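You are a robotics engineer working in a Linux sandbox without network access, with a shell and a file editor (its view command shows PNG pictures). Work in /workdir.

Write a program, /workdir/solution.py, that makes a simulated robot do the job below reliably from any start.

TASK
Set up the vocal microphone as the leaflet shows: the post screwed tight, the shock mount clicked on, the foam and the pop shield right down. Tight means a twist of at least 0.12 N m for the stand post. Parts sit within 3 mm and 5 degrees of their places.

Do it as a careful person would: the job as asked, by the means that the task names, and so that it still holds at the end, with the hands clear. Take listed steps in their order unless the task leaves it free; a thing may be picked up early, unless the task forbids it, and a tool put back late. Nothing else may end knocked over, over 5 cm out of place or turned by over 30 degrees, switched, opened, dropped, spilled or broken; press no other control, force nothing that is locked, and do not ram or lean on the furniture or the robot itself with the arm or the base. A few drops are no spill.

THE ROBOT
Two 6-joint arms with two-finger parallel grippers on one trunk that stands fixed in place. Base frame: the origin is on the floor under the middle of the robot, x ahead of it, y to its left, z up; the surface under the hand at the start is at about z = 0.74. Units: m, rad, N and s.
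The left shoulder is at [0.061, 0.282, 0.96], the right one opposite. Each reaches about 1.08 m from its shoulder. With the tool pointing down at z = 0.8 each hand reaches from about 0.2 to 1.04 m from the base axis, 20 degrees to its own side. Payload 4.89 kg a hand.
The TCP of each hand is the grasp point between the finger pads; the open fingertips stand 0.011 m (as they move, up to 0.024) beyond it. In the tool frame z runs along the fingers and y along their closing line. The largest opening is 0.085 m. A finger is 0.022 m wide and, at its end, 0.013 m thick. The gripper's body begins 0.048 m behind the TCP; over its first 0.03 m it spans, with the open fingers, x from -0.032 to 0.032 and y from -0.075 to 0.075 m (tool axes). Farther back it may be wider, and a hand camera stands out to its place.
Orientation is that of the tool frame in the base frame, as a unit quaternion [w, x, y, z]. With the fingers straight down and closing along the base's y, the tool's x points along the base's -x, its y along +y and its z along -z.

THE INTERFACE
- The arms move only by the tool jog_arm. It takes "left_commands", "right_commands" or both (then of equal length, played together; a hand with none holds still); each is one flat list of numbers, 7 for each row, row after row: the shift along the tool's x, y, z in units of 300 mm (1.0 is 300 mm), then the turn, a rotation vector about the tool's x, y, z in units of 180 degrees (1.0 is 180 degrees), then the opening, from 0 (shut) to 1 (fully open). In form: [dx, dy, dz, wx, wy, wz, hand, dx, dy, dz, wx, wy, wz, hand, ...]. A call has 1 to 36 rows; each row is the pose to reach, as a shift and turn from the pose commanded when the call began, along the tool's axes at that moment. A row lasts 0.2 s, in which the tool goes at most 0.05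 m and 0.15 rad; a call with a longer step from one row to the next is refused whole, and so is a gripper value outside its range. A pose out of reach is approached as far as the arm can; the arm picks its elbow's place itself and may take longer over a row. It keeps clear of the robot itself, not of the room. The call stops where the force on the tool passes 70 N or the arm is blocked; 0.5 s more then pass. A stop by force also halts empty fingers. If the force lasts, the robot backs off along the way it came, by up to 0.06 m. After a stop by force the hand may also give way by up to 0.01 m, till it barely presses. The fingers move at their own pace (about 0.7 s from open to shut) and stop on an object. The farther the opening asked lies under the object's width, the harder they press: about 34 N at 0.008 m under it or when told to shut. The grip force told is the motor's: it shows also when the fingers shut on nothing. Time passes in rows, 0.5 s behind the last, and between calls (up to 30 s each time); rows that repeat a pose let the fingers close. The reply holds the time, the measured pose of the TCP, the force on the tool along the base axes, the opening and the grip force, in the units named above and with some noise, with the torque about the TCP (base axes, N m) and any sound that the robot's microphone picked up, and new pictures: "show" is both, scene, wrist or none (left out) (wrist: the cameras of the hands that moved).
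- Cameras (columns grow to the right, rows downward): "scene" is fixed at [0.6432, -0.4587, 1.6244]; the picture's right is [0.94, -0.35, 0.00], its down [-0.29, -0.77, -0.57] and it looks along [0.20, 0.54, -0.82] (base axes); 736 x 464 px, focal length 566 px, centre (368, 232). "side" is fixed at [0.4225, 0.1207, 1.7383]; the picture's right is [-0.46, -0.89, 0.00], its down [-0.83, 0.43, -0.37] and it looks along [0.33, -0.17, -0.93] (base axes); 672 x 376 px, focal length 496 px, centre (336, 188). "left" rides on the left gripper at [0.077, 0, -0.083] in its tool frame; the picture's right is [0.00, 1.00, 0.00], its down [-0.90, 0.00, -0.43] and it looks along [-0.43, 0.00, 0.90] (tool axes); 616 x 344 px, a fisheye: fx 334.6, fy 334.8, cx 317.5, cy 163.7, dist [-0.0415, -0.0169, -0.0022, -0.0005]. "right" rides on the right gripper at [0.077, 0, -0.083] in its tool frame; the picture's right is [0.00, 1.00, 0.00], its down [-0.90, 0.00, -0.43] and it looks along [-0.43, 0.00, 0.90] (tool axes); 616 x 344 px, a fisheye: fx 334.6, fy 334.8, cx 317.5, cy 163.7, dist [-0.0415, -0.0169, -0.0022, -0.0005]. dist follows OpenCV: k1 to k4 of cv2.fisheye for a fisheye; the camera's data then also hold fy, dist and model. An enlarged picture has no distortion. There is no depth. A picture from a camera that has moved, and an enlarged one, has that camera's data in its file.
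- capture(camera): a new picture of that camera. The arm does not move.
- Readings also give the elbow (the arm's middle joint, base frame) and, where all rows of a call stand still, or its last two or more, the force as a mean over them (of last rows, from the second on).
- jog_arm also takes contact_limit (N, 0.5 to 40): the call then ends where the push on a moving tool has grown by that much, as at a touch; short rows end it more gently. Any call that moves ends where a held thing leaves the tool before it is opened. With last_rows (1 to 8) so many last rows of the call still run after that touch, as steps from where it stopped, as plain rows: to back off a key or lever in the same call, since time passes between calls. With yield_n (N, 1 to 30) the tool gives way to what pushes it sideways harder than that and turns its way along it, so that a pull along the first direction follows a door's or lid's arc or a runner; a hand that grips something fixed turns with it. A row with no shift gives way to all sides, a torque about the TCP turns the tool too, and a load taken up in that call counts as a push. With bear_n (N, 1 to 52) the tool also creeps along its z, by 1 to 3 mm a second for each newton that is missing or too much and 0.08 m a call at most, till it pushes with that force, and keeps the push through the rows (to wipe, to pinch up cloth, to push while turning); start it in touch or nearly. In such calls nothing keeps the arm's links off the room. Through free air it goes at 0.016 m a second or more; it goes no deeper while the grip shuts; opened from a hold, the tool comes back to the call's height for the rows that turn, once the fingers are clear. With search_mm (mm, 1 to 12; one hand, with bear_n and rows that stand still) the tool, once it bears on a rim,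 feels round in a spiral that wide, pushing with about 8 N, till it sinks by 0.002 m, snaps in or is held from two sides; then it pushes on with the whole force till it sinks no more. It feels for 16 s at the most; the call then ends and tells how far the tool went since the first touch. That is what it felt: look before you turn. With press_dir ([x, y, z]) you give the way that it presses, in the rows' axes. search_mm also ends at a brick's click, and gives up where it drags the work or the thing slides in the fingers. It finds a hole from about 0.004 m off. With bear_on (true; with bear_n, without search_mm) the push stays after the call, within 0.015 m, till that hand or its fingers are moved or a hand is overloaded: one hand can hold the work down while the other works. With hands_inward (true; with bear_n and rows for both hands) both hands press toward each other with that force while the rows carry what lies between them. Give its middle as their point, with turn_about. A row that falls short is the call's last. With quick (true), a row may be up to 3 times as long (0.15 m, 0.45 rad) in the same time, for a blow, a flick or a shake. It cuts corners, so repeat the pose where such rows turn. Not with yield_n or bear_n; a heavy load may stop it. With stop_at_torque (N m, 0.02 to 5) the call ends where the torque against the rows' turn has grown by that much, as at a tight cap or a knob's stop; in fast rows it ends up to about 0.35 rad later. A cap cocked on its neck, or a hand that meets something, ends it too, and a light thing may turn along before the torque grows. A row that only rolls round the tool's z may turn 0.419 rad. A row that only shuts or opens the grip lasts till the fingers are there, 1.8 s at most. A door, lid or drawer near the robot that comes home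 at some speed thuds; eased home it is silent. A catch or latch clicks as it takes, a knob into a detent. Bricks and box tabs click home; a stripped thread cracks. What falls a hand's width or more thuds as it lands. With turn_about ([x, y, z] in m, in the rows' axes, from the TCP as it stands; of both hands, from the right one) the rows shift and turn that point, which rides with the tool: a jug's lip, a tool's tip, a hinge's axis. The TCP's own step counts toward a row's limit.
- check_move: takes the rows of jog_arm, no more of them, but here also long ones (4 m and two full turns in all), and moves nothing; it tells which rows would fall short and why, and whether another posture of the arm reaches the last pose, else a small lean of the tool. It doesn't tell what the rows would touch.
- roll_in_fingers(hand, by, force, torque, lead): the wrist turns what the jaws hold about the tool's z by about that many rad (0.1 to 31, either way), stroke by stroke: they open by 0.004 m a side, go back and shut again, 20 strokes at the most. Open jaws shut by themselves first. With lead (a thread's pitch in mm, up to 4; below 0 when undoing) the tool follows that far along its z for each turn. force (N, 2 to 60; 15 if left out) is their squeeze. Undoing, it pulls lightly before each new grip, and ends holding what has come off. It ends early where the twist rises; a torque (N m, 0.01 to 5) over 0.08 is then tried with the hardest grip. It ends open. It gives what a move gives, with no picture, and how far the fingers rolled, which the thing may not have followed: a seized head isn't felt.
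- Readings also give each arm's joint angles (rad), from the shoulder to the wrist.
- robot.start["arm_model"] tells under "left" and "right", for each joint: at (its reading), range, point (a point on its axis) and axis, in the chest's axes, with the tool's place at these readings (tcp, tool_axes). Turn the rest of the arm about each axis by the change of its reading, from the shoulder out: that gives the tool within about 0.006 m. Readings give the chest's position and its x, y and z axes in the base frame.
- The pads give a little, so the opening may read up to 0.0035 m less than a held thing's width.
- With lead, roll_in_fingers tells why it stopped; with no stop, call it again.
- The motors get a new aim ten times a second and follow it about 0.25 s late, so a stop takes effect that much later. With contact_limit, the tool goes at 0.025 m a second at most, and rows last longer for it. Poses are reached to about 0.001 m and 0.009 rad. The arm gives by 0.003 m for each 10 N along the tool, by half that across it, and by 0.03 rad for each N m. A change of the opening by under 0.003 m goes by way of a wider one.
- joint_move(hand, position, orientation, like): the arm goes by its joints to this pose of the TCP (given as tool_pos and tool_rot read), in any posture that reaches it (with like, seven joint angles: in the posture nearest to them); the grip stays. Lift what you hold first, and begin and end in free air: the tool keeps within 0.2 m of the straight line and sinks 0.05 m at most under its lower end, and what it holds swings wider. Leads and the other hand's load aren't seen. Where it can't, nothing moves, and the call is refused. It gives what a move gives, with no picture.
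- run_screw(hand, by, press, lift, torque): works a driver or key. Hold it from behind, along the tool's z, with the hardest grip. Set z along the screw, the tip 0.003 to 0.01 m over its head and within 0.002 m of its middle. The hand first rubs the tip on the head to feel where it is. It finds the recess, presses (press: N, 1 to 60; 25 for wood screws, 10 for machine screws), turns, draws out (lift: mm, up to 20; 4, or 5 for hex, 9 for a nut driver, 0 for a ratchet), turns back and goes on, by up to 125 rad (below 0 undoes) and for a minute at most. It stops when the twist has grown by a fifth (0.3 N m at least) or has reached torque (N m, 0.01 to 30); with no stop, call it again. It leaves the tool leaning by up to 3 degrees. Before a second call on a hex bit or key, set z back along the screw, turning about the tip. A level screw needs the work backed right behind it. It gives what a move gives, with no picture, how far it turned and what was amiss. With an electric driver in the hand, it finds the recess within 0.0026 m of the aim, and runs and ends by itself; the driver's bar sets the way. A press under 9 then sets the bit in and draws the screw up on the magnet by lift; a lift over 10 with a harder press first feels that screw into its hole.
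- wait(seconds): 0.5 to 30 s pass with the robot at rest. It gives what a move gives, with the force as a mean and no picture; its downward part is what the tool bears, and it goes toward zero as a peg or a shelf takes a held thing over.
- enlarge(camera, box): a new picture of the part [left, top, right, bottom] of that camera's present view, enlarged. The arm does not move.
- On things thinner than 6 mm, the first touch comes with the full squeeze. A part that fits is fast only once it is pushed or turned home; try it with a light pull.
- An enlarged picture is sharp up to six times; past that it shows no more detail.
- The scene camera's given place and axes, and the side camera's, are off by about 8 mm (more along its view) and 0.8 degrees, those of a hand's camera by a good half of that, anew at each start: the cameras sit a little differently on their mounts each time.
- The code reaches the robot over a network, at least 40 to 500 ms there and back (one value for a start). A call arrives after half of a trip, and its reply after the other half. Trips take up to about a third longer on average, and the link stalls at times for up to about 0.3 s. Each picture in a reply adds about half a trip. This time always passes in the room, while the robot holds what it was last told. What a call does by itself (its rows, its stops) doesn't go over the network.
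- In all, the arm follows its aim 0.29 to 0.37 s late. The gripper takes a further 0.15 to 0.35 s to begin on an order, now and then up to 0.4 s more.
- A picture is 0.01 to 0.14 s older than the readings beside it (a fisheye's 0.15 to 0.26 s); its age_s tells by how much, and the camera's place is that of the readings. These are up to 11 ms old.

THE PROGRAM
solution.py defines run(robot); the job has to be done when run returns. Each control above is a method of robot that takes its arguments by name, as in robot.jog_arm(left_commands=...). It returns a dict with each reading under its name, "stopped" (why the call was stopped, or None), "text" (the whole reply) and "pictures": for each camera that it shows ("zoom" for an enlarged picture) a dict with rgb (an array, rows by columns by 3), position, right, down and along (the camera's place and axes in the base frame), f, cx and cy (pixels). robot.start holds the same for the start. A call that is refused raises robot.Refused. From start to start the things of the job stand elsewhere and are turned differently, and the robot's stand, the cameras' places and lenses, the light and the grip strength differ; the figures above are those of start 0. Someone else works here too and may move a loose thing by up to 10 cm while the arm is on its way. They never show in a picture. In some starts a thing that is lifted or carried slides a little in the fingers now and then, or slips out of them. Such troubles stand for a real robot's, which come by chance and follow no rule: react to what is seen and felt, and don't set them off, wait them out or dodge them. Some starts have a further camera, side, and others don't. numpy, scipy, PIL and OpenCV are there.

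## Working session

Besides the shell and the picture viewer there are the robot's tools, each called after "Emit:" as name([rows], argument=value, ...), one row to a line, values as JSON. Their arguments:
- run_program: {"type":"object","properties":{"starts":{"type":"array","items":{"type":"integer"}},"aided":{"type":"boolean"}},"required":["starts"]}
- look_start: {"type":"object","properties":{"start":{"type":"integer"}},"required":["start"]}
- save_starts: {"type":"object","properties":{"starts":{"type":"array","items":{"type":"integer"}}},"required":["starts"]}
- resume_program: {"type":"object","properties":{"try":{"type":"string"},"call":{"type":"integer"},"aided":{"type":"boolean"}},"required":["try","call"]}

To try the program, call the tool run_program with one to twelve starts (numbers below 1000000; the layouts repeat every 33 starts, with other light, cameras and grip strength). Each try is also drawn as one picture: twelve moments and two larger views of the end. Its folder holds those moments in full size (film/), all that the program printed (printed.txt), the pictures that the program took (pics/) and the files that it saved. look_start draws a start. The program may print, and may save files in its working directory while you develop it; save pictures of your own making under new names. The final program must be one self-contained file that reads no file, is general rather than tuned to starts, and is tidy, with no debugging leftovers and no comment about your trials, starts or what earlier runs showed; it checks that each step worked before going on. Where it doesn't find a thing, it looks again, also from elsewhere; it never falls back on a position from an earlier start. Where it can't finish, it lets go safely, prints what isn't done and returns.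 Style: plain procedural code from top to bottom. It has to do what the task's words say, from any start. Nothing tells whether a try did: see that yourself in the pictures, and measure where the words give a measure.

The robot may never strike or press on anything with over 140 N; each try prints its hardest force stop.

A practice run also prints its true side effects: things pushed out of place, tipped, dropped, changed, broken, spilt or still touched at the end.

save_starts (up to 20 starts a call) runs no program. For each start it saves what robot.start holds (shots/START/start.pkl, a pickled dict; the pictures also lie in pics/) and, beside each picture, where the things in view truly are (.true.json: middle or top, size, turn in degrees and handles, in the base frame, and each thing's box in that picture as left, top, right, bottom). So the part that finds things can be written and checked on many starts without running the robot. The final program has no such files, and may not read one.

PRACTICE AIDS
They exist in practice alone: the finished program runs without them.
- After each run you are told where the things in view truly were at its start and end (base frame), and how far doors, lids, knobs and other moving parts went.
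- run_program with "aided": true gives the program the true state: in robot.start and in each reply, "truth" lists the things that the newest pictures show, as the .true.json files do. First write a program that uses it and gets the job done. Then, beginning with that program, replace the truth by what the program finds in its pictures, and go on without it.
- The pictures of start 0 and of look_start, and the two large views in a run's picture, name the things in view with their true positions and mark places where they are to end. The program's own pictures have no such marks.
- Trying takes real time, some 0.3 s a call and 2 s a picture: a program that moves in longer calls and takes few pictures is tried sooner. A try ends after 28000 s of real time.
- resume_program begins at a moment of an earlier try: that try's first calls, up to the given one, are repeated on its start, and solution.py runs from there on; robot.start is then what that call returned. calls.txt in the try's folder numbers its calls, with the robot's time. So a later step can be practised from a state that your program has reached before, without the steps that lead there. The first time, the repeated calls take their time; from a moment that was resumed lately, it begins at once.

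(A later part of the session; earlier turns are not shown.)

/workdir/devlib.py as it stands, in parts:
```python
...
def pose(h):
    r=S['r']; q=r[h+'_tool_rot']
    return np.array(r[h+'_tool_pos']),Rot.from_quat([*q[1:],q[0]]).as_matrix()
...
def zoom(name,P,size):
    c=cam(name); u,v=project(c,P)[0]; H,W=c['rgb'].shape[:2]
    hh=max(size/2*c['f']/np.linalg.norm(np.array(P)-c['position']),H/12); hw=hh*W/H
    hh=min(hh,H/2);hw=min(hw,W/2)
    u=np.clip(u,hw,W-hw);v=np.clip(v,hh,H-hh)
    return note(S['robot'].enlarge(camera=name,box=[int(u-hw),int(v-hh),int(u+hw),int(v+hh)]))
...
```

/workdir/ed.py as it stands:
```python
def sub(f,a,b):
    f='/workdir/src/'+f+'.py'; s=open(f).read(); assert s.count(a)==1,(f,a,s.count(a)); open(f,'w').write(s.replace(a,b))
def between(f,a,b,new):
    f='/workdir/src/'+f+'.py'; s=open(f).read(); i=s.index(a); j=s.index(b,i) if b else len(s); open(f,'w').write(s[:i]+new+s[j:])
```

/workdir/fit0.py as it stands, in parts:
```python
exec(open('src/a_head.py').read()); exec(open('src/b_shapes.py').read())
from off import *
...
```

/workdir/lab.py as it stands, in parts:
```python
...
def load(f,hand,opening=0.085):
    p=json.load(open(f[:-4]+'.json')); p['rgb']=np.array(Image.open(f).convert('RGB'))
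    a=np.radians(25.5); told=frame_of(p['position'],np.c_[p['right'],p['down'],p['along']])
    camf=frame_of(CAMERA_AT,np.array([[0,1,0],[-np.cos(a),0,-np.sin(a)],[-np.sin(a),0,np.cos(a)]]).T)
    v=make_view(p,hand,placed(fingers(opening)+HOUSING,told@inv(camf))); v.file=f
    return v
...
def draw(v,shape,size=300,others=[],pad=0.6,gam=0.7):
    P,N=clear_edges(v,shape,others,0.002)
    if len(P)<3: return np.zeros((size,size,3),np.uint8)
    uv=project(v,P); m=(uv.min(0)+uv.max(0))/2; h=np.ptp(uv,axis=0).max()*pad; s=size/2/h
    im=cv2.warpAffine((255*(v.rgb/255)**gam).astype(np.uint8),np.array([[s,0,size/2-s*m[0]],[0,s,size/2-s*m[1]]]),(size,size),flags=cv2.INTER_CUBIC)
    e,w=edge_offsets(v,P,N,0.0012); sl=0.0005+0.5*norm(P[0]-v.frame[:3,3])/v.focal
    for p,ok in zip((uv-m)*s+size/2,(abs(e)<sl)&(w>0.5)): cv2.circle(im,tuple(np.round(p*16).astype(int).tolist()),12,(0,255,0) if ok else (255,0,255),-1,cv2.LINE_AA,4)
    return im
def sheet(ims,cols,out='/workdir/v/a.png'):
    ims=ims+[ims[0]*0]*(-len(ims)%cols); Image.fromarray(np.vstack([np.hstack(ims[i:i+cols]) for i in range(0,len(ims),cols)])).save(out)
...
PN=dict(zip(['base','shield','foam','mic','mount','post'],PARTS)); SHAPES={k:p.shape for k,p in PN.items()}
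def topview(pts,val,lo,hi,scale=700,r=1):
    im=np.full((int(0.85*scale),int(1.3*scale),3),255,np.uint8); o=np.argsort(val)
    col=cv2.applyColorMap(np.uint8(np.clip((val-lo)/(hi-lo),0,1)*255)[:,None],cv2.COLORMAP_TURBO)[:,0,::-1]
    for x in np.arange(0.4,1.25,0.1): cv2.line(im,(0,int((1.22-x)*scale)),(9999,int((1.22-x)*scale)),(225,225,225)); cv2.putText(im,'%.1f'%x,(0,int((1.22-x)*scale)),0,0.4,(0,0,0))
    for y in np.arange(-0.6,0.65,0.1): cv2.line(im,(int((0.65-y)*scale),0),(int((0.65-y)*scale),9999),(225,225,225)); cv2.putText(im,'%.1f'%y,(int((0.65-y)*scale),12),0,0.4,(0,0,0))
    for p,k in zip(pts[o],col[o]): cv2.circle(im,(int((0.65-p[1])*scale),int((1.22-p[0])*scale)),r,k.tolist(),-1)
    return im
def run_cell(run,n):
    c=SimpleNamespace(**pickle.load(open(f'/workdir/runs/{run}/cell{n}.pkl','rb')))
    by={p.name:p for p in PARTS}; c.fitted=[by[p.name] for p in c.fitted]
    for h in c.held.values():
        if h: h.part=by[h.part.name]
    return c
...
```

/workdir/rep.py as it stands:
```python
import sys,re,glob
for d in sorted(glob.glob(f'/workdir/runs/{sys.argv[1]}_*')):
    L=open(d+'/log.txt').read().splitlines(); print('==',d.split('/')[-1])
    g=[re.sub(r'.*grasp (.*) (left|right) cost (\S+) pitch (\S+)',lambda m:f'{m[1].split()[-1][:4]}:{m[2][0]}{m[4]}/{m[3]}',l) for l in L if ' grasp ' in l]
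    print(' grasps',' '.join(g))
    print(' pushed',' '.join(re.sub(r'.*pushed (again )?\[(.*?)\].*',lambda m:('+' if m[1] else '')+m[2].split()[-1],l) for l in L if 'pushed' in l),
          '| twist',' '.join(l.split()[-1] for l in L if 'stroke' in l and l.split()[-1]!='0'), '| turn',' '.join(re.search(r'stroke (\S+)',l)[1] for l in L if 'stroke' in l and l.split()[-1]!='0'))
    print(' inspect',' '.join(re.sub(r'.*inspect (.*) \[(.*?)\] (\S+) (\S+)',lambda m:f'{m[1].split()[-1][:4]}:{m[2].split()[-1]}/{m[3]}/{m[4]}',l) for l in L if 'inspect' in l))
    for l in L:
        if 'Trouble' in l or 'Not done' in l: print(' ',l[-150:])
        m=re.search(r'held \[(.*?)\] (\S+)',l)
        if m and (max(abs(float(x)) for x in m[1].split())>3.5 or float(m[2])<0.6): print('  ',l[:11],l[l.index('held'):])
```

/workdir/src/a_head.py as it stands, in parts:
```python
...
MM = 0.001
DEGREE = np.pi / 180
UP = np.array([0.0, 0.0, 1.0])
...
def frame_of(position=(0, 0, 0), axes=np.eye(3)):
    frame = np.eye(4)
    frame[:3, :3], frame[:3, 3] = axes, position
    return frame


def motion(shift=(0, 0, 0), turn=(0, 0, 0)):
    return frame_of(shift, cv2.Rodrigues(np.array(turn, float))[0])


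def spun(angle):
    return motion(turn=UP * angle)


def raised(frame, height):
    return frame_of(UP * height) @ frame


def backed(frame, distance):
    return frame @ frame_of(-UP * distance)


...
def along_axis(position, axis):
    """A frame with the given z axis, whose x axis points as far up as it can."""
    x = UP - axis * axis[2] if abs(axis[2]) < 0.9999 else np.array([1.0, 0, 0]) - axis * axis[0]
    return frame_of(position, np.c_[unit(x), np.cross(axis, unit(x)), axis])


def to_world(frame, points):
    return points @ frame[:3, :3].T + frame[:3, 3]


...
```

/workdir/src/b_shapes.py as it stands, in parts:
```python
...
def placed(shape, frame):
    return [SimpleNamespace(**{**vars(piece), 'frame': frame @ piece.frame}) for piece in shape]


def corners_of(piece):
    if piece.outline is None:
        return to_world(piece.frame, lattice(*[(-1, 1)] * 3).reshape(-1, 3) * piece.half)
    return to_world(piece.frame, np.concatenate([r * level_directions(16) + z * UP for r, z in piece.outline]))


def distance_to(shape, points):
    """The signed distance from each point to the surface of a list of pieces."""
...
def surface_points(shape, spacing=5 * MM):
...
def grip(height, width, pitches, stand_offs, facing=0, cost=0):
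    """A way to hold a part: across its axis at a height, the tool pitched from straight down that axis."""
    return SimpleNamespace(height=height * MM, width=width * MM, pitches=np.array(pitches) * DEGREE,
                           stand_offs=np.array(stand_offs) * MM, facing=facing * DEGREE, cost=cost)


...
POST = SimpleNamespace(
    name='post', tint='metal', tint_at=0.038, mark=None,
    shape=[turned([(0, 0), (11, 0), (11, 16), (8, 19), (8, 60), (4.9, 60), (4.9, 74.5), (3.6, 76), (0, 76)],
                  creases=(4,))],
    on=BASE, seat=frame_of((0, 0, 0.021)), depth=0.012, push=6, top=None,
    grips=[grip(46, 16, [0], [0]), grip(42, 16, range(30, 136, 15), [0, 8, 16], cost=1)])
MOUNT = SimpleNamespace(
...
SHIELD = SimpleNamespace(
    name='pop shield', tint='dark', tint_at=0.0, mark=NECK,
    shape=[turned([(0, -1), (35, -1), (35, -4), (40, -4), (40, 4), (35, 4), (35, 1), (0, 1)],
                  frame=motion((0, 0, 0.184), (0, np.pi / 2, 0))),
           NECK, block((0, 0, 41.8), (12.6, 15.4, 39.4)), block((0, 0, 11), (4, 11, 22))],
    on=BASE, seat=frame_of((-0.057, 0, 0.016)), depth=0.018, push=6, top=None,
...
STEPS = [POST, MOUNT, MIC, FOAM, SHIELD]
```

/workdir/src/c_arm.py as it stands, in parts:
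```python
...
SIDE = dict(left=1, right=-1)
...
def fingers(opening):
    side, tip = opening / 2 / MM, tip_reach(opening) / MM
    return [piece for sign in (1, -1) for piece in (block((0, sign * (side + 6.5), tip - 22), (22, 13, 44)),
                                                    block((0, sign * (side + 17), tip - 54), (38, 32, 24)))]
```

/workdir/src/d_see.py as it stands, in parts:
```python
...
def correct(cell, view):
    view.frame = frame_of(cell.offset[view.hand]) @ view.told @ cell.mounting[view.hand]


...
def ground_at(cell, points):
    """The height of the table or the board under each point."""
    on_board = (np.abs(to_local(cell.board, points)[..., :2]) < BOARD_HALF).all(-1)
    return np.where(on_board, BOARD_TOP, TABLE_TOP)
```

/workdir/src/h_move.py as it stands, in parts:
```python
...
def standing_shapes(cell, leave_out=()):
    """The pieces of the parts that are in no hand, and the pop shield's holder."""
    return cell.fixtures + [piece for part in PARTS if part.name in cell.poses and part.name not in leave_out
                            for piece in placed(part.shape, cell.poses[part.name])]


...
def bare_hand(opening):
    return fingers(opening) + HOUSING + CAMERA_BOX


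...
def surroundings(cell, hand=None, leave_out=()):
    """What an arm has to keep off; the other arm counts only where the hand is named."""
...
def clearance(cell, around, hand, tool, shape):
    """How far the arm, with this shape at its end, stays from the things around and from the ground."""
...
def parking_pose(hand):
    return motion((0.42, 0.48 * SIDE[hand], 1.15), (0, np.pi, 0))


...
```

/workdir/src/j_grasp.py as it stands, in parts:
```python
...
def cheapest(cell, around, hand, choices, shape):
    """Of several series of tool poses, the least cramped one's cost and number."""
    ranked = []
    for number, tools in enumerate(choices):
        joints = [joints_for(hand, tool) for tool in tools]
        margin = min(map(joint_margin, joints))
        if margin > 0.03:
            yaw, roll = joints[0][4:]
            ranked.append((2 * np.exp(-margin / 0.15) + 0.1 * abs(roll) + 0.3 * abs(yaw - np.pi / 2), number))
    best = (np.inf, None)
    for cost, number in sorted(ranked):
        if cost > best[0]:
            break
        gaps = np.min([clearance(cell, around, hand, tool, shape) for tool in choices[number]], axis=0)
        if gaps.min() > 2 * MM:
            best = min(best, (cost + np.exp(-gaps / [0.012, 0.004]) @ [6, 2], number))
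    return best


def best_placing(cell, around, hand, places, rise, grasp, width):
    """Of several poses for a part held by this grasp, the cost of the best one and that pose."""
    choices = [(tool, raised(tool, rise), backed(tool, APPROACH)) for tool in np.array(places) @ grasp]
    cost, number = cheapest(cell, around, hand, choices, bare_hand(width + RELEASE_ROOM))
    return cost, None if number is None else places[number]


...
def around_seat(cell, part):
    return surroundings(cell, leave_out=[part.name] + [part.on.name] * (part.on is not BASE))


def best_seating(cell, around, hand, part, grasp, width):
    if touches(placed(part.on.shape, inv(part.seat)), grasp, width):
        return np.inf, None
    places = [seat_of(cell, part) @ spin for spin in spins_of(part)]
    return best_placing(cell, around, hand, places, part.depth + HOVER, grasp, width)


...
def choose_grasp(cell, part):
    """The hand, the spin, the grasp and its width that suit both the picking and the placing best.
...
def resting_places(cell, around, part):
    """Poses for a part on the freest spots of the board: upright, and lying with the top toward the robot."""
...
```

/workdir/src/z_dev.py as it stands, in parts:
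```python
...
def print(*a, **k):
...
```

View /workdir/v/a.png

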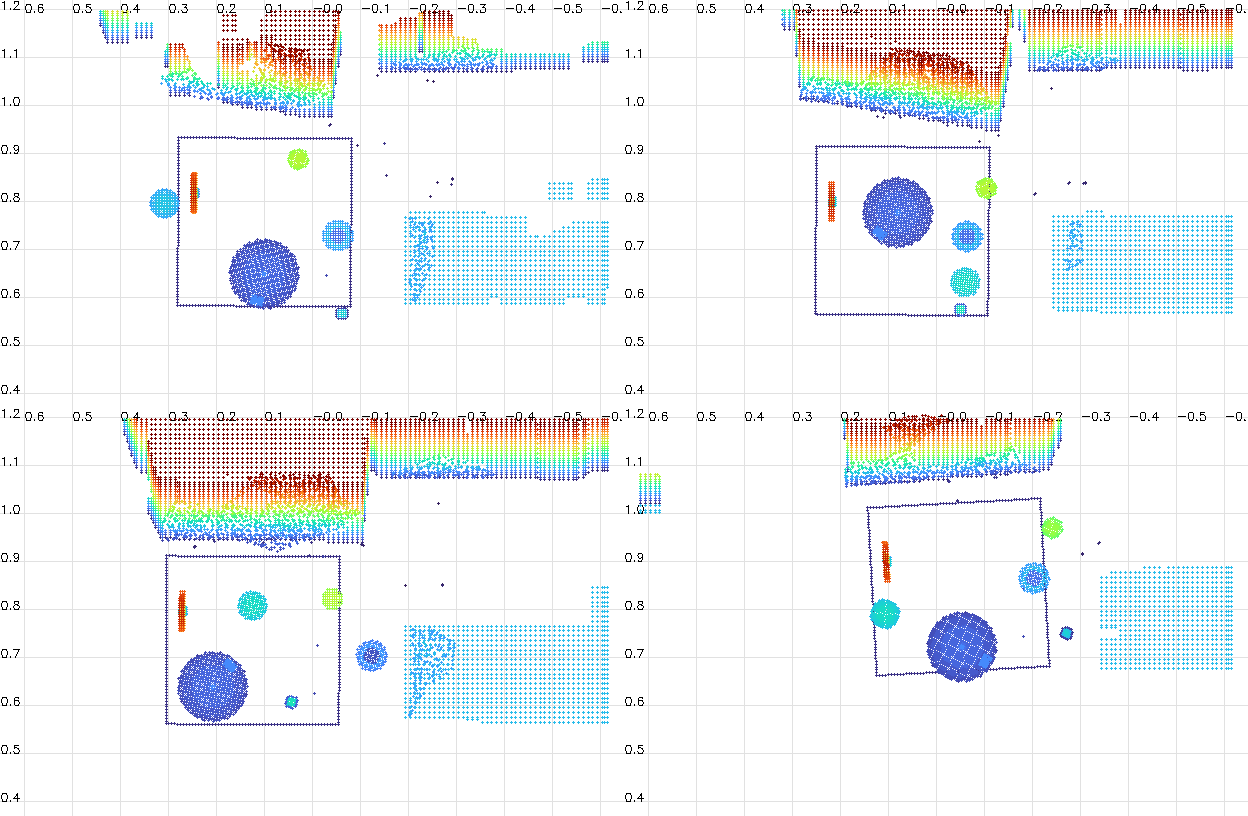

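Emit:
run_program(starts=[218,225,226,227,228,230])

```text
start 218: the program ran to its end; ended at 641 s after 252 calls; force stops 0; side effects: none; picture: runs/038_start218/film.png
truly, at the start (base frame, m): round stand base middle [0.649, 0.099, 0.769], turned -16.0 degrees; vocal microphone middle [0.889, 0.028, 0.814], turned 71.0 degrees; foam windscreen middle [0.796, 0.307, 0.774], turned 35.0 degrees; pop shield middle [0.819, 0.245, 0.864], turned -91.0 degrees; stand post middle [0.567, -0.063, 0.778], turned -21.0 degrees; shock mount middle [0.729, -0.054, 0.778], turned 60.0 degrees; synthesiser tuning knob middle [0.725, -0.237, 0.803], turned to -0.0 degrees (shut -135.0, open 135.0); synthesiser speed knob middle [0.725, -0.309, 0.803], turned to -0.0 degrees (shut -135.0, open 135.0); desk synthesiser middle [0.673, -0.345, 0.769], turned -90.0 degrees; synthesiser brightness knob middle [0.725, -0.381, 0.803], turned to -0.0 degrees (shut -135.0, open 135.0); blue patch plug middle [0.826, -0.153, 0.746], turned -90.0 degrees; blue patch plug middle [0.826, -0.187, 0.746], turned -90.0 degrees; microphone work board middle [0.757, 0.098, 0.757], turned -91.0 degrees; purple patch plug middle [0.826, -0.223, 0.746], turned -90.0 degrees; red t-shirt middle [0.686, 0.772, 0.774]; synthesiser loudness knob middle [0.725, -0.453, 0.803], turned to -0.0 degrees (shut -135.0, open 135.0)
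truly, at the end (base frame, m): round stand base middle [0.649, 0.101, 0.769], turned -16.0 degrees; vocal microphone middle [0.649, 0.101, 0.92], turned 86.0 degrees; foam windscreen middle [0.65, 0.1, 0.962], turned 111.0 degrees; pop shield middle [0.593, 0.117, 0.88], turned 164.0 degrees; stand post middle [0.649, 0.101, 0.811], turned -27.0 degrees; shock mount middle [0.649, 0.101, 0.859], turned 135.0 degrees
truly, parts that move: synthesiser tuning knob turns from -135 (shut) to 135 (open) degrees: -0 at the start, -0 to -0 on the way, -0 at the end; synthesiser speed knob turns from -135 (shut) to 135 (open) degrees: -0 at the start, -0 to -0 on the way, -0 at the end; synthesiser brightness knob turns from -135 (shut) to 135 (open) degrees: -0 at the start, -0 to -0 on the way, -0 at the end; synthesiser loudness knob turns from -135 (shut) to 135 (open) degrees: -0 at the start, -0 to -0 on the way, -0 at the end
real 926 s

start 225: the program ran to its end; ended at 877 s after 293 calls; force stops 0; side effects: none; picture: runs/038_start225/film.png
truly, at the start (base frame, m): round stand base middle [0.637, 0.063, 0.769], turned -121.0 degrees; vocal microphone middle [0.913, -0.066, 0.814], turned 135.0 degrees; foam windscreen middle [0.68, -0.128, 0.786], turned 120.0 degrees; pop shield middle [0.8, 0.151, 0.864], turned -90.0 degrees; stand post middle [0.61, -0.167, 0.79], turned -14.0 degrees; shock mount middle [0.735, -0.219, 0.766], turned 16.0 degrees; synthesiser tuning knob middle [0.725, -0.337, 0.803], turned to -0.0 degrees (shut -135.0, open 135.0); synthesiser speed knob middle [0.725, -0.409, 0.803], turned to -0.0 degrees (shut -135.0, open 135.0); synthesiser brightness knob middle [0.725, -0.481, 0.803], turned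 to -0.0 degrees (shut -135.0, open 135.0); desk synthesiser middle [0.673, -0.445, 0.769], turned -90.0 degrees; purple patch plug middle [0.826, -0.323, 0.746], turned -90.0 degrees; blue patch plug middle [0.826, -0.287, 0.746], turned -90.0 degrees; purple patch plug middle [0.826, -0.357, 0.746], turned -90.0 degrees; blue patch plug middle [0.826, -0.253, 0.746], turned -90.0 degrees; yellow patch plug middle [0.826, -0.393, 0.746], turned -90.0 degrees; yellow patch plug middle [0.826, -0.427, 0.746], turned -90.0 degrees
truly, at the end (base frame, m): round stand base middle [0.637, 0.063, 0.769], turned -121.0 degrees; vocal microphone middle [0.913, -0.066, 0.814], turned 135.0 degrees; foam windscreen middle [0.68, -0.128, 0.786], turned 120.0 degrees; pop shield middle [0.8, 0.151, 0.864], turned -90.0 degrees; stand post middle [0.623, -0.215, 0.75], turned 159.0 degrees; shock mount middle [0.735, -0.219, 0.766], turned 16.0 degrees
truly, parts that move: synthesiser tuning knob turns from -135 (shut) to 135 (open) degrees: -0 at the start, -0 to -0 on the way, -0 at the end; synthesiser speed knob turns from -135 (shut) to 135 (open) degrees: -0 at the start, -0 to -0 on the way, -0 at the end; synthesiser brightness knob turns from -135 (shut) to 135 (open) degrees: -0 at the start, -0 to -0 on the way, -0 at the end; synthesiser loudness knob turns from -135 (shut) to 135 (open) degrees: -0 at the start, -0 to -0 on the way, -0 at the end
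Trouble: the post has slipped out of the fingers
Trouble: no hand can get at the post
Trouble: no hand can get at the post
Trouble: no hand can get at the post
Trouble: no hand can get at the post
Trouble: no hand can get at the post
Trouble: no hand can get at the post
Trouble: no hand can get at the post
Trouble: no hand can get at the post
Not done: post, shock mount, microphone, foam, pop shield
real 1532 s

start 226: the program ran to its end; ended at 624 s after 247 calls; force stops 0; side effects: none; picture: runs/038_start226/film.png
truly, at the start (base frame, m): round stand base middle [0.696, 0.084, 0.769], turned 95.0 degrees; vocal microphone middle [0.885, -0.203, 0.802], turned 174.0 degrees; foam windscreen middle [0.918, 0.128, 0.786], turned -9.0 degrees; pop shield middle [0.852, 0.182, 0.864], turned -85.0 degrees; stand post middle [0.698, -0.225, 0.778], turned 139.0 degrees; shock mount middle [0.83, -0.137, 0.778], turned 168.0 degrees; synthesiser tuning knob middle [0.775, -0.337, 0.803], turned to -0.0 degrees (shut -135.0, open 135.0); synthesiser speed knob middle [0.775, -0.409, 0.803], turned to -0.0 degrees (shut -135.0, open 135.0); desk synthesiser middle [0.723, -0.445, 0.769], turned -90.0 degrees
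truly, at the end (base frame, m): round stand base middle [0.696, 0.084, 0.769], turned 95.0 degrees; vocal microphone middle [0.695, 0.085, 0.92], turned -151.0 degrees; foam windscreen middle [0.696, 0.086, 0.962], turned -35.0 degrees; pop shield middle [0.701, 0.027, 0.88], turned -85.0 degrees; stand post middle [0.696, 0.084, 0.811], turned 60.0 degrees; shock mount middle [0.696, 0.084, 0.859], turned -143.0 degrees
truly, parts that move: synthesiser tuning knob turns from -135 (shut) to 135 (open) degrees: -0 at the start, -0 to -0 on the way, -0 at the end; synthesiser speed knob turns from -135 (shut) to 135 (open) degrees: -0 at the start, -0 to -0 on the way, -0 at the end; synthesiser brightness knob turns from -135 (shut) to 135 (open) degrees: -0 at the start, -0 to -0 on the way, -0 at the end
real 823 s

start 227: the program ran to its end; ended at 545 s after 212 calls; force stops 0; side effects: none; picture: runs/038_start227/film.png
truly, at the start (base frame, m): round stand base middle [0.659, 0.053, 0.769], turned 93.0 degrees; vocal microphone middle [0.891, 0.06, 0.814], turned -172.0 degrees; foam windscreen middle [0.918, -0.101, 0.78], turned -102.0 degrees; pop shield middle [0.85, 0.252, 0.864], turned -90.0 degrees; stand post middle [0.614, -0.098, 0.778], turned -23.0 degrees; shock mount middle [0.701, -0.09, 0.766], turned 143.0 degrees; desk synthesiser middle [0.723, -0.345, 0.769], turned -90.0 degrees; synthesiser speed knob middle [0.775, -0.309, 0.803], turned to -0.0 degrees (shut -135.0, open 135.0); synthesiser brightness knob middle [0.775, -0.381, 0.803], turned to -0.0 degrees (shut -135.0, open 135.0); synthesiser tuning knob middle [0.775, -0.237, 0.803], turned to -0.0 degrees (shut -135.0, open 135.0); synthesiser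 loudness knob middle [0.775, -0.453, 0.803], turned to -0.0 degrees (shut -135.0, open 135.0); yellow patch plug middle [0.876, -0.327, 0.746], turned -90.0 degrees; yellow patch plug middle [0.876, -0.293, 0.746], turned -90.0 degrees; orange patch plug middle [0.876, -0.363, 0.746], turned -90.0 degrees; orange patch plug middle [0.876, -0.397, 0.746], turned -90.0 degrees; purple patch plug middle [0.876, -0.257, 0.746], turned -90.0 degrees
truly, at the end (base frame, m): round stand base middle [0.661, 0.053, 0.769], turned 93.0 degrees; vocal microphone middle [0.661, 0.052, 0.92], turned 146.0 degrees; foam windscreen middle [0.661, 0.053, 0.962], turned -53.0 degrees; pop shield middle [0.663, -0.003, 0.88], turned -87.0 degrees; stand post middle [0.661, 0.053, 0.811], turned 74.0 degrees; shock mount middle [0.661, 0.053, 0.859], turned 176.0 degrees
truly, parts that move: synthesiser speed knob turns from -135 (shut) to 135 (open) degrees: -0 at the start, -0 to -0 on the way, -0 at the end; synthesiser brightness knob turns from -135 (shut) to 135 (open) degrees: -0 at the start, -0 to -0 on the way, -0 at the end; synthesiser tuning knob turns from -135 (shut) to 135 (open) degrees: -0 at the start, -0 to -0 on the way, -0 at the end; synthesiser loudness knob turns from -135 (shut) to 135 (open) degrees: -0 at the start, -0 to -0 on the way, -0 at the end
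real 815 s

start 228: the program ran to its end; ended at 581 s after 225 calls; force stops 0; side effects: none; picture: runs/038_start228/film.png
truly, at the start (base frame, m): round stand base middle [0.647, 0.173, 0.769], turned 173.0 degrees; vocal microphone middle [0.908, -0.03, 0.814], turned -80.0 degrees; foam windscreen middle [0.765, -0.121, 0.774], turned 85.0 degrees; pop shield middle [0.804, 0.274, 0.864], turned -88.0 degrees; stand post middle [0.673, 0.0, 0.79], turned 102.0 degrees; shock mount middle [0.768, -0.002, 0.778], turned 23.0 degrees; synthesiser tuning knob middle [0.725, -0.237, 0.803], turned to -0.0 degrees (shut -135.0, open 135.0); synthesiser speed knob middle [0.725, -0.309, 0.803], turned to -0.0 degrees (shut -135.0, open 135.0); synthesiser brightness knob middle [0.725, -0.381, 0.803], turned to -0.0 degrees (shut -135.0, open 135.0); desk synthesiser middle [0.673, -0.345, 0.769], turned -90.0 degrees; synthesiser loudness knob middle [0.725, -0.453, 0.803], turned to -0.0 degrees (shut -135.0, open 135.0); purple patch plug middle [0.826, -0.257, 0.746], turned -90.0 degrees; purple patch plug middle [0.826, -0.223, 0.746], turned -90.0 degrees; yellow patch plug middle [0.826, -0.293, 0.746], turned -90.0 degrees; blue patch plug middle [0.826, -0.187, 0.746], turned -90.0 degrees; yellow patch plug middle [0.826, -0.327, 0.746], turned -90.0 degrees
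truly, at the end (base frame, m): round stand base middle [0.645, 0.173, 0.769], turned 173.0 degrees; vocal microphone middle [0.645, 0.172, 0.92], turned -58.0 degrees; foam windscreen middle [0.646, 0.172, 0.962], turned -145.0 degrees; pop shield middle [0.703, 0.165, 0.88], turned 172.0 degrees; stand post middle [0.645, 0.173, 0.811], turned 87.0 degrees; shock mount middle [0.645, 0.173, 0.859], turned 105.0 degrees
truly, parts that move: synthesiser tuning knob turns from -135 (shut) to 135 (open) degrees: -0 at the start, -0 to -0 on the way, -0 at the end; synthesiser speed knob turns from -135 (shut) to 135 (open) degrees: -0 at the start, -0 to -0 on the way, -0 at the end; synthesiser brightness knob turns from -135 (shut) to 135 (open) degrees: -0 at the start, -0 to -0 on the way, -0 at the end; synthesiser loudness knob turns from -135 (shut) to 135 (open) degrees: -0 at the start, -0 to -0 on the way, -0 at the end
real 806 s

start 230: the program ran to its end; ended at 708 s after 280 calls; force stops 0; side effects: none; picture: runs/038_start230/film.png
truly, at the start (base frame, m): round stand base middle [0.607, 0.016, 0.769], turned 113.0 degrees; vocal microphone middle [0.812, -0.167, 0.814], turned 46.0 degrees; foam windscreen middle [0.886, 0.143, 0.786], turned 142.0 degrees; pop shield middle [0.794, 0.138, 0.864], turned -91.0 degrees; stand post middle [0.579, -0.121, 0.79], turned -133.0 degrees; shock mount middle [0.71, -0.21, 0.766], turned -118.0 degrees; synthesiser tuning knob middle [0.725, -0.337, 0.803], turned to -0.0 degrees (shut -135.0, open 135.0); synthesiser speed knob middle [0.725, -0.409, 0.803], turned to -0.0 degrees (shut -135.0, open 135.0); blue patch plug middle [0.826, -0.253, 0.746], turned -90.0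 degrees; microphone work board middle [0.731, -0.007, 0.757], turned -91.0 degrees; blue patch plug middle [0.826, -0.287, 0.746], turned -90.0 degrees; desk synthesiser middle [0.673, -0.445, 0.769], turned -90.0 degrees; purple patch plug middle [0.826, -0.323, 0.746], turned -90.0 degrees; purple patch plug middle [0.826, -0.357, 0.746], turned -90.0 degrees; synthesiser brightness knob middle [0.725, -0.481, 0.803], turned to -0.0 degrees (shut -135.0, open 135.0); yellow patch plug middle [0.826, -0.393, 0.746], turned -90.0 degrees
truly, at the end (base frame, m): round stand base middle [0.607, 0.014, 0.769], turned 113.0 degrees; vocal microphone middle [0.607, 0.014, 0.92], turned 54.0 degrees; foam windscreen middle [0.606, 0.015, 0.962], turned -134.0 degrees; pop shield middle [0.629, -0.04, 0.88], turned -68.0 degrees; stand post middle [0.607, 0.014, 0.811], turned -106.0 degrees; shock mount middle [0.607, 0.014, 0.859], turned 175.0 degrees
truly, parts that move: synthesiser tuning knob turns from -135 (shut) to 135 (open) degrees: -0 at the start, -0 to -0 on the way, -0 at the end; synthesiser speed knob turns from -135 (shut) to 135 (open) degrees: -0 at the start, -0 to -0 on the way, -0 at the end; synthesiser brightness knob turns from -135 (shut) to 135 (open) degrees: -0 at the start, -0 to -0 on the way, -0 at the end
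real 896 s
```

```bash
cd /workdir && python rep.py $(ls runs | tail -1 | cut -c1-3)
```

```text
== 038_start218
 grasps post:l0/4.12 moun:l0/0.91 micr:r30/0.79 foam:l15/1.78 shie:l0/3.79 shie:r60/9.42 shie:r0/5.5
 pushed 6.2 -0.4 -0.2 -0.2 0.4 1.1 +1.1 0.8 | twist 0.175 | turn 22.2
 inspect post:5.4/0.1/0.82 post:0.7/0.1/0.79 moun:-0.3/0.4/0.87 micr:-0.1/0.2/0.87 foam:-0.2/0.1/0.95 shie:-0.2/2.7/0.84 shie:0.5/3.1/0.83 shie:0.3/0.8/0.83
   [ 571  356] held [ 1.2 -0.2 -3.6] 0.82 258 off [ 2.1 -0.2 60.3] 0.6
   [ 751  484] held [ 0.4  1.7 -4.4] 0.84 227 off [ 1.3  1.9 48.1] 0.4
== 038_start225
 grasps post:r0/2.62
 pushed  | twist  | turn 
 inspect 
  [ 273  111] Trouble: the post has slipped out of the fingers
  [ 404  176] Trouble: no hand can get at the post
  [ 563  264] Trouble: no hand can get at the post
  [ 714  352] Trouble: no hand can get at the post
  [1015  525] Trouble: no hand can get at the post
  [1143  613] Trouble: no hand can get at the post
  [1267  701] Trouble: no hand can get at the post
  [1417  788] Trouble: no hand can get at the post
  [1532  876] Trouble: no hand can get at the post
  [1532  876] Not done: post, shock mount, microphone, foam, pop shield
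== 038_start226
 grasps post:r0/1.92 moun:r0/1.13 micr:r0/0.45 foam:r45/3.05 shie:l0/4.0 shie:r60/10.81
 pushed 10.4 6.3 0.5 0.2 -0.3 3.3 +2.8 1.2 +1.2 | twist 0.183 | turn 22.8
 inspect post:5.7/0.0/0.85 post:0./0.0/0.89 moun:0.4/0.3/0.82 micr:-0./0.3/0.83 foam:0.1/0.6/0.95 shie:-0.2/1.4/0.86 shie:-0.1/0.3/0.81
== 038_start227
 grasps post:l0/3.34 moun:r0/1.57 micr:l15/0.77 foam:r15/1.5 shie:l0/3.94
 pushed 6.1 -0.1 -0.1 -0.1 3.6 +3.5 | twist 0.177 | turn 21.9
 inspect post:4.9/0.2/0.83 post:0.1/0.1/0.78 moun:-0.2/0.5/0.81 micr:-0.2/0.3/0.89 foam:0.3/0.4/0.95 shie:-0.3/0.5/0.89
== 038_start228
 grasps post:l0/2.36 moun:l0/0.42 micr:r15/0.74 foam:r15/0.77 shie:l0/3.45
 pushed 5.8 -0. 0.3 0.3 0. | twist 0.177 | turn 22.5
 inspect post:4.7/0.1/0.82 post:0.1/0.1/0.87 moun:-0.1/0.1/0.89 micr:-0.1/0.2/0.86 foam:0.2/0.2/0.95 shie:-0.2/0.8/0.84
   [ 751  539] held [-3.  -3.6  0.6] 0.81 161 off [ 3.7  4.2 53.3] 1.0
== 038_start230
 grasps post:r0/2.32 moun:r15/2.04 micr:r0/0.22 foam:l30/2.46 shie:l0/3.65 shie:r60/9.61 shie:r0/5.22
 pushed 6.1 -0.3 0.3 -0. 2.7 +2.6 0.7 0.1 | twist 0.192 | turn 22.7
 inspect post:5.2/0.2/0.85 post:0.1/0.1/0.83 moun:-0.2/0.2/0.9 micr:-0.1/0.2/0.84 foam:0.2/0.4/0.95 shie:-0.1/1.5/0.88 shie:0.2/3.1/0.82 shie:-0.2/0.9/0.74
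```

```bash
cd /workdir && head -32 runs/038_start225/log.txt | cut -c1-140; sed -n 28,44p runs/038_start225/calls.txt | cut -c1-170; cat > t5.py <<'E'
from lab import *
run='038_start225'; c=run_cell(run,2); print(c.poses['post'].round(3)); print(c.board.round(3))
fs=sorted(glob.glob(f'runs/{run}/pics/*zoom.png'))
V=[load(f,'right') for f in fs[12:19]]
for v in V: correct(c,v)
ims=[draw(v,placed(POST.shape,c.poses['post']),size=400,pad=2.2) for v in V[1:]]
pts=np.r_[c.clutter,surface_points(standing_shapes(c))]
t=topview(pts,pts[:,2],0.74,1.0,scale=1200)[400:800+400,600:1400]
sheet(ims,3); a=np.array(Image.open('v/a.png')); t=cv2.resize(t,(500,int(500*t.shape[0]/t.shape[1]))); pad=np.zeros((800,500,3),np.uint8); pad[:len(t)]=t
Image.fromarray(np.hstack([a,pad])).save('v/a.png')
E
python t5.py
```

```text
[ 108   65] support [1418 1290 1372]
[ 119   65] found base (array([0.6368, 0.0629, 0.752 ]), 0) 0.91 2457
[ 144   65] found pop shield (array([0.7997, 0.1499, 0.7519]), 1) 0.84 2384
[ 150   65] found foam (array([ 0.6798, -0.1281,  0.752 ]), 0) 0.98 865
[ 166   65] found microphone (array([ 0.9126, -0.0661,  0.752 ]), 0) 0.84 1750
[ 180   65] found shock mount (array([ 0.7347, -0.2191,  0.74  ]), 0) 0.81 1172
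[ 196   65] found post (array([ 0.6098, -0.1671,  0.752 ]), 0) 0.82 467
[ 254   65] grasp post right cost 2.62 pitch 0
[ 267  101] close post [ 0.2 -0.1 -0. ] 0.83 89
   reach [-1.1 -0.4 -2.3] [-1.  4.  3.]
   reach2 [ 0.9  0.5 -0.3]
[ 273  111] Trouble: the post has slipped out of the fingers
[ 322  176] found base (array([0.6368, 0.0631, 0.752 ]), 0) 0.86 2459
[ 323  176] found pop shield (array([0.7997, 0.1502, 0.7519]), 1) 0.89 2243
[ 323  176] found foam (array([ 0.6798, -0.1279,  0.752 ]), 0) 0.98 870
[ 325  176] found microphone (array([ 0.9126, -0.0659,  0.752 ]), 0) 0.81 1753
[ 326  176] found shock mount (array([ 0.7346, -0.2189,  0.74  ]), 0) 0.8 1165
[ 379  176] found post (array([ 0.6274, -0.1771,  0.7491]), 93) 0.53 451
[ 404  176] Trouble: no hand can get at the post
[ 497  264] found base (array([0.6368, 0.0631, 0.752 ]), 0) 0.86 2457
[ 498  264] found pop shield (array([0.7997, 0.1503, 0.752 ]), 1) 0.89 2241
[ 499  264] found foam (array([ 0.6797, -0.1278,  0.752 ]), 0) 0.98 883
[ 500  264] found microphone (array([ 0.9124, -0.0659,  0.752 ]), 0) 0.81 1754
[ 501  264] found shock mount (array([ 0.7346, -0.2188,  0.74  ]), 0) 0.81 1179
[ 549  264] found post (array([ 0.6269, -0.177 ,  0.7478]), 92) 0.53 455
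[ 563  264] Trouble: no hand can get at the post
[ 646  352] found base (array([0.6368, 0.0631, 0.752 ]), 0) 0.85 2452
[ 647  352] found pop shield (array([0.7996, 0.1502, 0.7519]), 1) 0.89 2244
[ 648  352] found foam (array([ 0.6797, -0.1278,  0.752 ]), 0) 0.98 871
[ 649  352] found microphone (array([ 0.9125, -0.0659,  0.752 ]), 0) 0.81 1758
[ 650  352] found shock mount (array([ 0.7346, -0.2188,  0.74  ]), 0) 0.8 1173
[ 697  352] found post (array([ 0.627 , -0.1771,  0.7478]), 92) 0.52 455
28 54.3 s enlarge
29 58.3 s jog_arm
30 58.3 s enlarge
31 64.6 s jog_arm
32 96.5 s jog_arm
33 100.8 s jog_arm
34 100.9 s enlarge
35 105.4 s jog_arm
36 106.8 s jog_arm
37 108.5 s jog_arm
38 110.7 s jog_arm
39 112.5 s jog_arm
40 114.6 s jog_arm
41 118.8 s jog_arm
42 120.7 s jog_arm
43 126.0 s jog_arm
44 126.0 s enlarge
[[-0.004 -0.996 -0.088  0.627]
 [-0.048  0.088 -0.995 -0.177]
 [ 0.999  0.    -0.048  0.749]
 [ 0.     0.     0.     1.   ]]
[[ 1.     0.     0.     0.74 ]
 [-0.     1.     0.     0.005]
 [ 0.     0.     1.     0.752]
 [ 0.     0.     0.     1.   ]]
```

View /workdir/v/a.png

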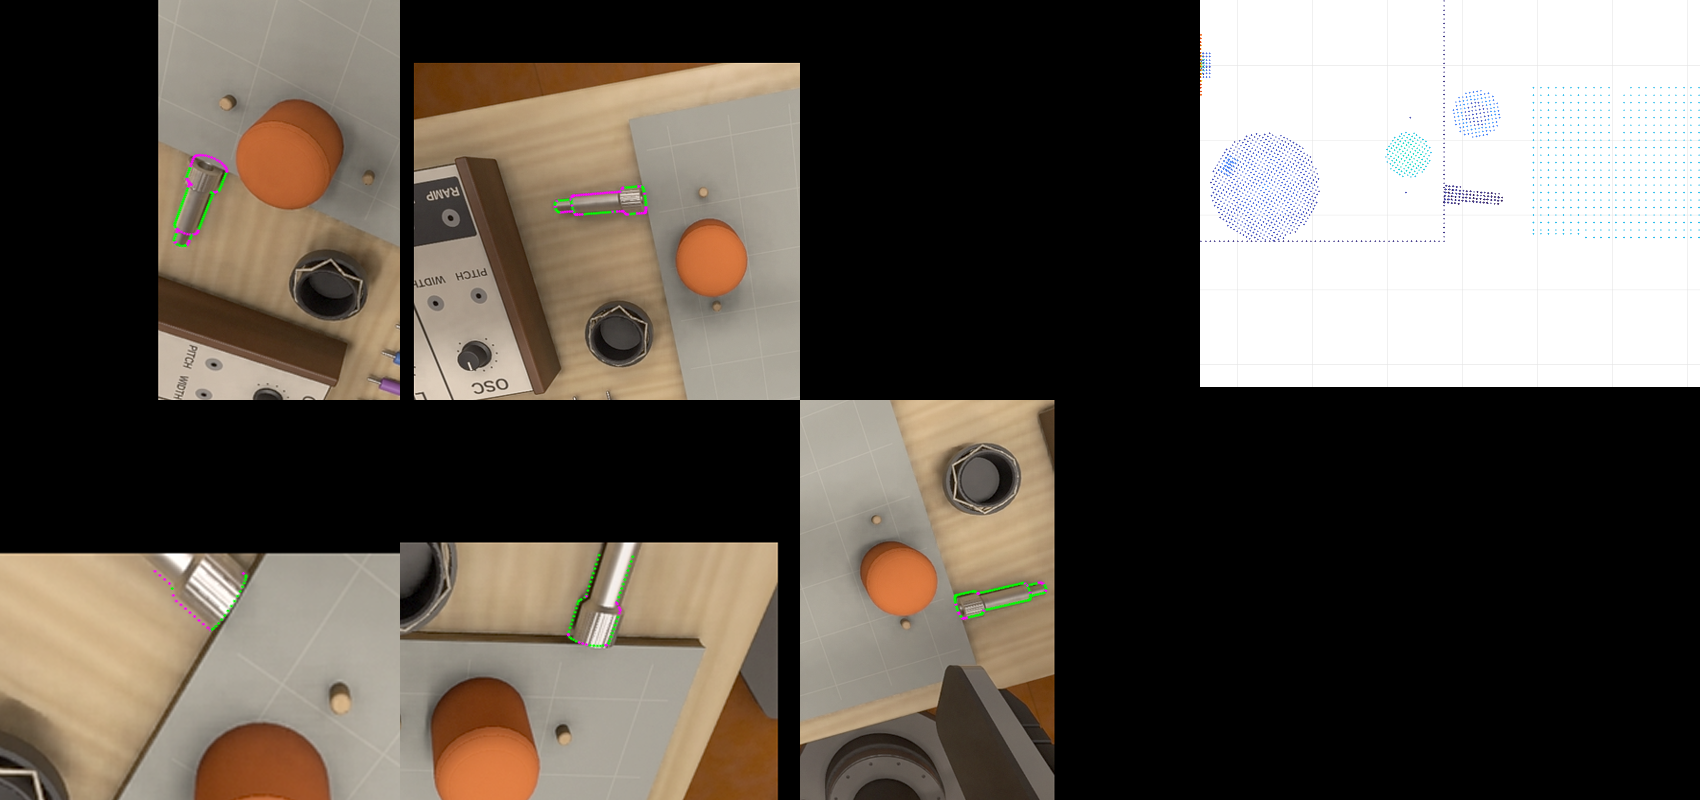

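```bash
cd /workdir && cat > mc.py <<'E'
from lab import *
import lab, collections
lab.print=lambda *a,**k:None
name,N=sys.argv[1],int(sys.argv[2]); part=PN[name]; step=STEPS.index(part)
rng=np.random.default_rng(int(sys.argv[3]) if len(sys.argv)>3 else 0)
runs=[f.split('/')[1] for f in sorted(glob.glob('runs/02[78]*/cell5.pkl')+glob.glob('runs/03[18]*/cell5.pkl'))]
def cell_before(run):
    for n in range(1,9):
        try: c=run_cell(run,n)
        except FileNotFoundError: return None
        if len(c.fitted)==max(step,1):
            if step==0:
                c.fitted=[]
                c.origin=c.poses['base'][:3,3]+[-0.03,-0.2,0]
            else: c.origin=c.poses[part.name][:3,3]
            del c.poses[part.name]
            for h in SIDE:
                p=parking_pose(h); q=Rotation.from_matrix(p[:3,:3]).as_quat(); c.reading[f'{h}_tool_pos']=p[:3,3]; c.reading[f'{h}_tool_rot']=np.r_[q[3],q[:3]]; c.reading[f'{h}_opening']=0.085
            return c
REST=dict(post=[(93,1)],mount=[(0,.15),(180,.3),(90,.25),(62,.3)],mic=[(90,1)],foam=[(90,.8),(0,.1),(180,.1)],shield=[(91,1)])
def rest(c):
    tilts,ps=zip(*REST[name]); pts=surface_points(part.shape,3*MM)
    while True:
        t=rng.choice(tilts,p=ps); u=rng.uniform(0,0.8); xy=c.origin*(1-u)+u*c.poses['base'][:3,3]+rng.normal(size=3)*0.06
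        R=spun(rng.uniform(0,7))@motion(turn=(0,t*DEGREE,0)); mid=to_world(R,pts).mean(0)
        P=frame_of(xy-mid)@R; w=np.concatenate([corners_of(p) for p in placed(part.shape,P)]); g=ground_at(c,w)
        if np.ptp(g)>0 or not 0.56<xy[0]<1.0: continue
        P=raised(P,-(w[:,2]-g).min()); w=to_world(P,pts)
        if distance_to(standing_shapes(c),w).min()>0 and cKDTree(c.clutter).query(w)[0].min()>0.004: return P,t
out=collections.Counter(); cases=[]
for i in range(N):
    c=None
    while c is None: run=rng.choice(runs); c=cell_before(run)
    P,t=rest(c); c.poses[part.name]=P if part is SHIELD else along_axis(P[:3,3],P[:3,2]); c.doubt=0; t0=time.time(); res=''
    for stage in range(3):
        try: hand,spin,grasp,width=choose_grasp(c,part)
        except Trouble: res+='nograsp'; break
        old=c.poses.pop(part.name)
        if best_seating(c,around_seat(c,part),hand,part,grasp,width)[1] is not None: res+='ok'; break
        around=surroundings(c); place=None
        for places in resting_places(c,around,part)[::-1] if part is not SHIELD else []:
            b=best_placing(c,around,hand,places,0.06,grasp,width)[1] if places else None
            place=place if b is None else b
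        if place is None: res+='noplace'; break
        res+='stage-'; c.poses[part.name]=place if part is SHIELD else along_axis(place[:3,3],place[:3,2])
    out[(int(t),res)]+=1
    if not res.endswith('ok'): cases.append((run,P,res))
print(name,sorted(out.items())); pickle.dump(cases,open(f'mc_{name}.pkl','wb'))
E
python - <<'E'
from ed import *
sub('b_shapes',"grip(42, 16, range(30, 136, 15), [0, 8, 16], cost=1)","grip(42, 16, range(30, 136, 15), [0, 8, 16, 19], cost=1)")
E
export OMP_NUM_THREADS=1 OPENBLAS_NUM_THREADS=1; (time python mc.py post 30; python mc.py mount 30;) > /tmp/a.txt 2>&1 & (python mc.py mic 30; python mc.py foam 30; python mc.py shield 30) > /tmp/b.txt 2>&1; wait; cat /tmp/a.txt /tmp/b.txt
```

```text
Still running in the background as job /tmp/bash_jobs.1000/f777dc033c96 (pid 3682).
```

```bash
cat /tmp/a.txt /tmp/b.txt; ps aux | grep mc.py | head
```

```text
post [((93, 'nograsp'), 12), ((93, 'noplace'), 1), ((93, 'ok'), 13), ((93, 'stage-ok'), 2), ((93, 'stage-stage-stage-'), 2)]

real	13m59.907s
user	12m51.558s
sys	0m5.881s
mic [((90, 'nograsp'), 1), ((90, 'ok'), 26), ((90, 'stage-ok'), 3)]
foam [((0, 'ok'), 4), ((90, 'nograsp'), 2), ((90, 'ok'), 14), ((90, 'stage-ok'), 5), ((180, 'noplace'), 4), ((180, 'stage-ok'), 1)]
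shield [((91, 'nograsp'), 16), ((91, 'noplace'), 14)]
agent     3893  0.0  0.0   4320  2604 ?        S    20:20   0:00 grep mc.py
```

```bash
cd /workdir && pkill -f mc.py; python - <<'E'
from ed import *
sub('j_grasp',"""        gaps = np.min([clearance(cell, around, hand, tool, shape) for tool in choices[number]], axis=0)
        if gaps.min() > 2 * MM:
            best = min(best, (cost + np.exp(-gaps / [0.012, 0.004]) @ [6, 2], number))
""","""        gaps = np.ones(2)
        for tool in choices[number]:
            gaps = np.minimum(gaps, clearance(cell, around, hand, tool, shape))
            if gaps.min() < 2 * MM:
                break
        else:
            best = min(best, (cost + np.exp(-gaps / [0.012, 0.004]) @ [6, 2], number))
""")
s=open('mc.py').read()
a,b=s.split("out=collections.Counter()")
open('mclib.py','w').write(a.replace("name,N=sys.argv[1],int(sys.argv[2]);","name,N=sys.argv[1],int(sys.argv[2]) if len(sys.argv)>2 else 0;"))
open('mc.py','w').write("from mclib import *\nout=collections.Counter()"+b)
E
cat > t5.py <<'E'
from mclib import *
ims=[]
for run,P,res in pickle.load(open(f'mc_{name}.pkl','rb')):
    c=cell_before(run); here=surroundings(c); pose=along_axis(P[:3,3],P[:3,2])
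    best=[]
    for hand in SIDE:
      for sp in (0,180):
        tool=pose@spun(sp*DEGREE)@backed(motion(UP*0.042,(0,np.pi+np.pi/2*(1 if sp else -1),0)),0.019)
        for tl in (tool,):
            best.append((clearance(c,here,hand,tl,bare_hand(0.036)+fingers(0.016))/MM).round().tolist())
    print(run,res,P[:3,3].round(3),P[:3,2].round(2),best)
    pts=np.r_[c.clutter,surface_points(standing_shapes(c))]; q=surface_points(placed(part.shape,P),2*MM)
    t=topview(np.r_[pts,q],np.r_[pts[:,2],np.full(len(q),1.0)],0.74,0.9,scale=800)[180:580,240:840]; t=np.ascontiguousarray(t); cv2.putText(t,res,(5,20),0,0.7,(255,0,0),2); ims.append(cv2.resize(t,(390,260),interpolation=cv2.INTER_AREA))
sheet(ims,4)
E
python t5.py post
```

```text
038_start226 nograsp [ 0.731 -0.073  0.764] [-0.97 -0.26 -0.05] [[-1000.0, -1000.0], [-1000.0, -1000.0], [-1000.0, -1000.0], [-1000.0, -1000.0]]
031_start221 nograsp [0.686 0.17  0.764] [ 0.9  -0.44 -0.05] [[-1000.0, -1000.0], [-1000.0, -1000.0], [-1000.0, -1000.0], [-1000.0, -1000.0]]
038_start227 nograsp [ 0.573 -0.089  0.752] [ 0.18  0.98 -0.05] [[-1000.0, -1000.0], [-1000.0, -1000.0], [-1000.0, -1000.0], [-1000.0, -1000.0]]
038_start228 nograsp [0.609 0.076 0.764] [ 0.97  0.22 -0.05] [[-1000.0, -1000.0], [-1000.0, -1000.0], [-1000.0, -1000.0], [-1000.0, -1000.0]]
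028_start79 nograsp [ 0.604 -0.204  0.752] [ 0.82  0.58 -0.05] [[-1000.0, -1000.0], [-1000.0, -1000.0], [-1000.0, -1000.0], [-1000.0, -1000.0]]
028_start103 nograsp [ 0.679 -0.059  0.764] [ 0.78  0.62 -0.05] [[-1000.0, -1000.0], [-1000.0, -1000.0], [-1000.0, -1000.0], [-1000.0, -1000.0]]
028_start71 nograsp [ 0.713 -0.137  0.752] [-0.97  0.22 -0.05] [[-1000.0, -1000.0], [-1000.0, -1000.0], [-1000.0, -1000.0], [-1000.0, -1000.0]]
031_start215 nograsp [ 0.664 -0.102  0.764] [ 0.97 -0.23 -0.05] [[-1000.0, -1000.0], [-1000.0, -1000.0], [-1000.0, -1000.0], [-1000.0, -1000.0]]
027_start57 nograsp [ 0.651 -0.322  0.752] [ 0.87  0.49 -0.05] [[-1000.0, -1000.0], [-1000.0, -1000.0], [-1000.0, -1000.0], [-1000.0, -1000.0]]
031_start221 nograsp [ 0.673 -0.053  0.764] [-0.67  0.74 -0.05] [[-1000.0, -1000.0], [-1000.0, -1000.0], [-1000.0, -1000.0], [-1000.0, -1000.0]]
038_start230 nograsp [ 0.565 -0.139  0.764] [ 0.85  0.52 -0.05] [[-1000.0, -1000.0], [-1000.0, -1000.0], [-1000.0, -1000.0], [-1000.0, -1000.0]]
038_start230 nograsp [ 0.667 -0.113  0.764] [-0.99 -0.13 -0.05] [[-1000.0, -1000.0], [-1000.0, -1000.0], [-1000.0, -1000.0], [-1000.0, -1000.0]]
031_start215 stage-stage-stage- [ 0.715 -0.053  0.764] [-0.83 -0.56 -0.05] [[-1000.0, -1000.0], [-1000.0, -1000.0], [-1000.0, -1000.0], [-1000.0, -1000.0]]
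027_start57 noplace [ 0.751 -0.213  0.764] [ 0.61  0.79 -0.05] [[-1000.0, -1000.0], [-1000.0, -1000.0], [-1000.0, -1000.0], [-1000.0, -1000.0]]
031_start213 stage-stage-stage- [0.651 0.032 0.764] [ 1.    0.04 -0.05] [[-1000.0, -1000.0], [-1000.0, -1000.0], [-1000.0, -1000.0], [-1000.0, -1000.0]]
```

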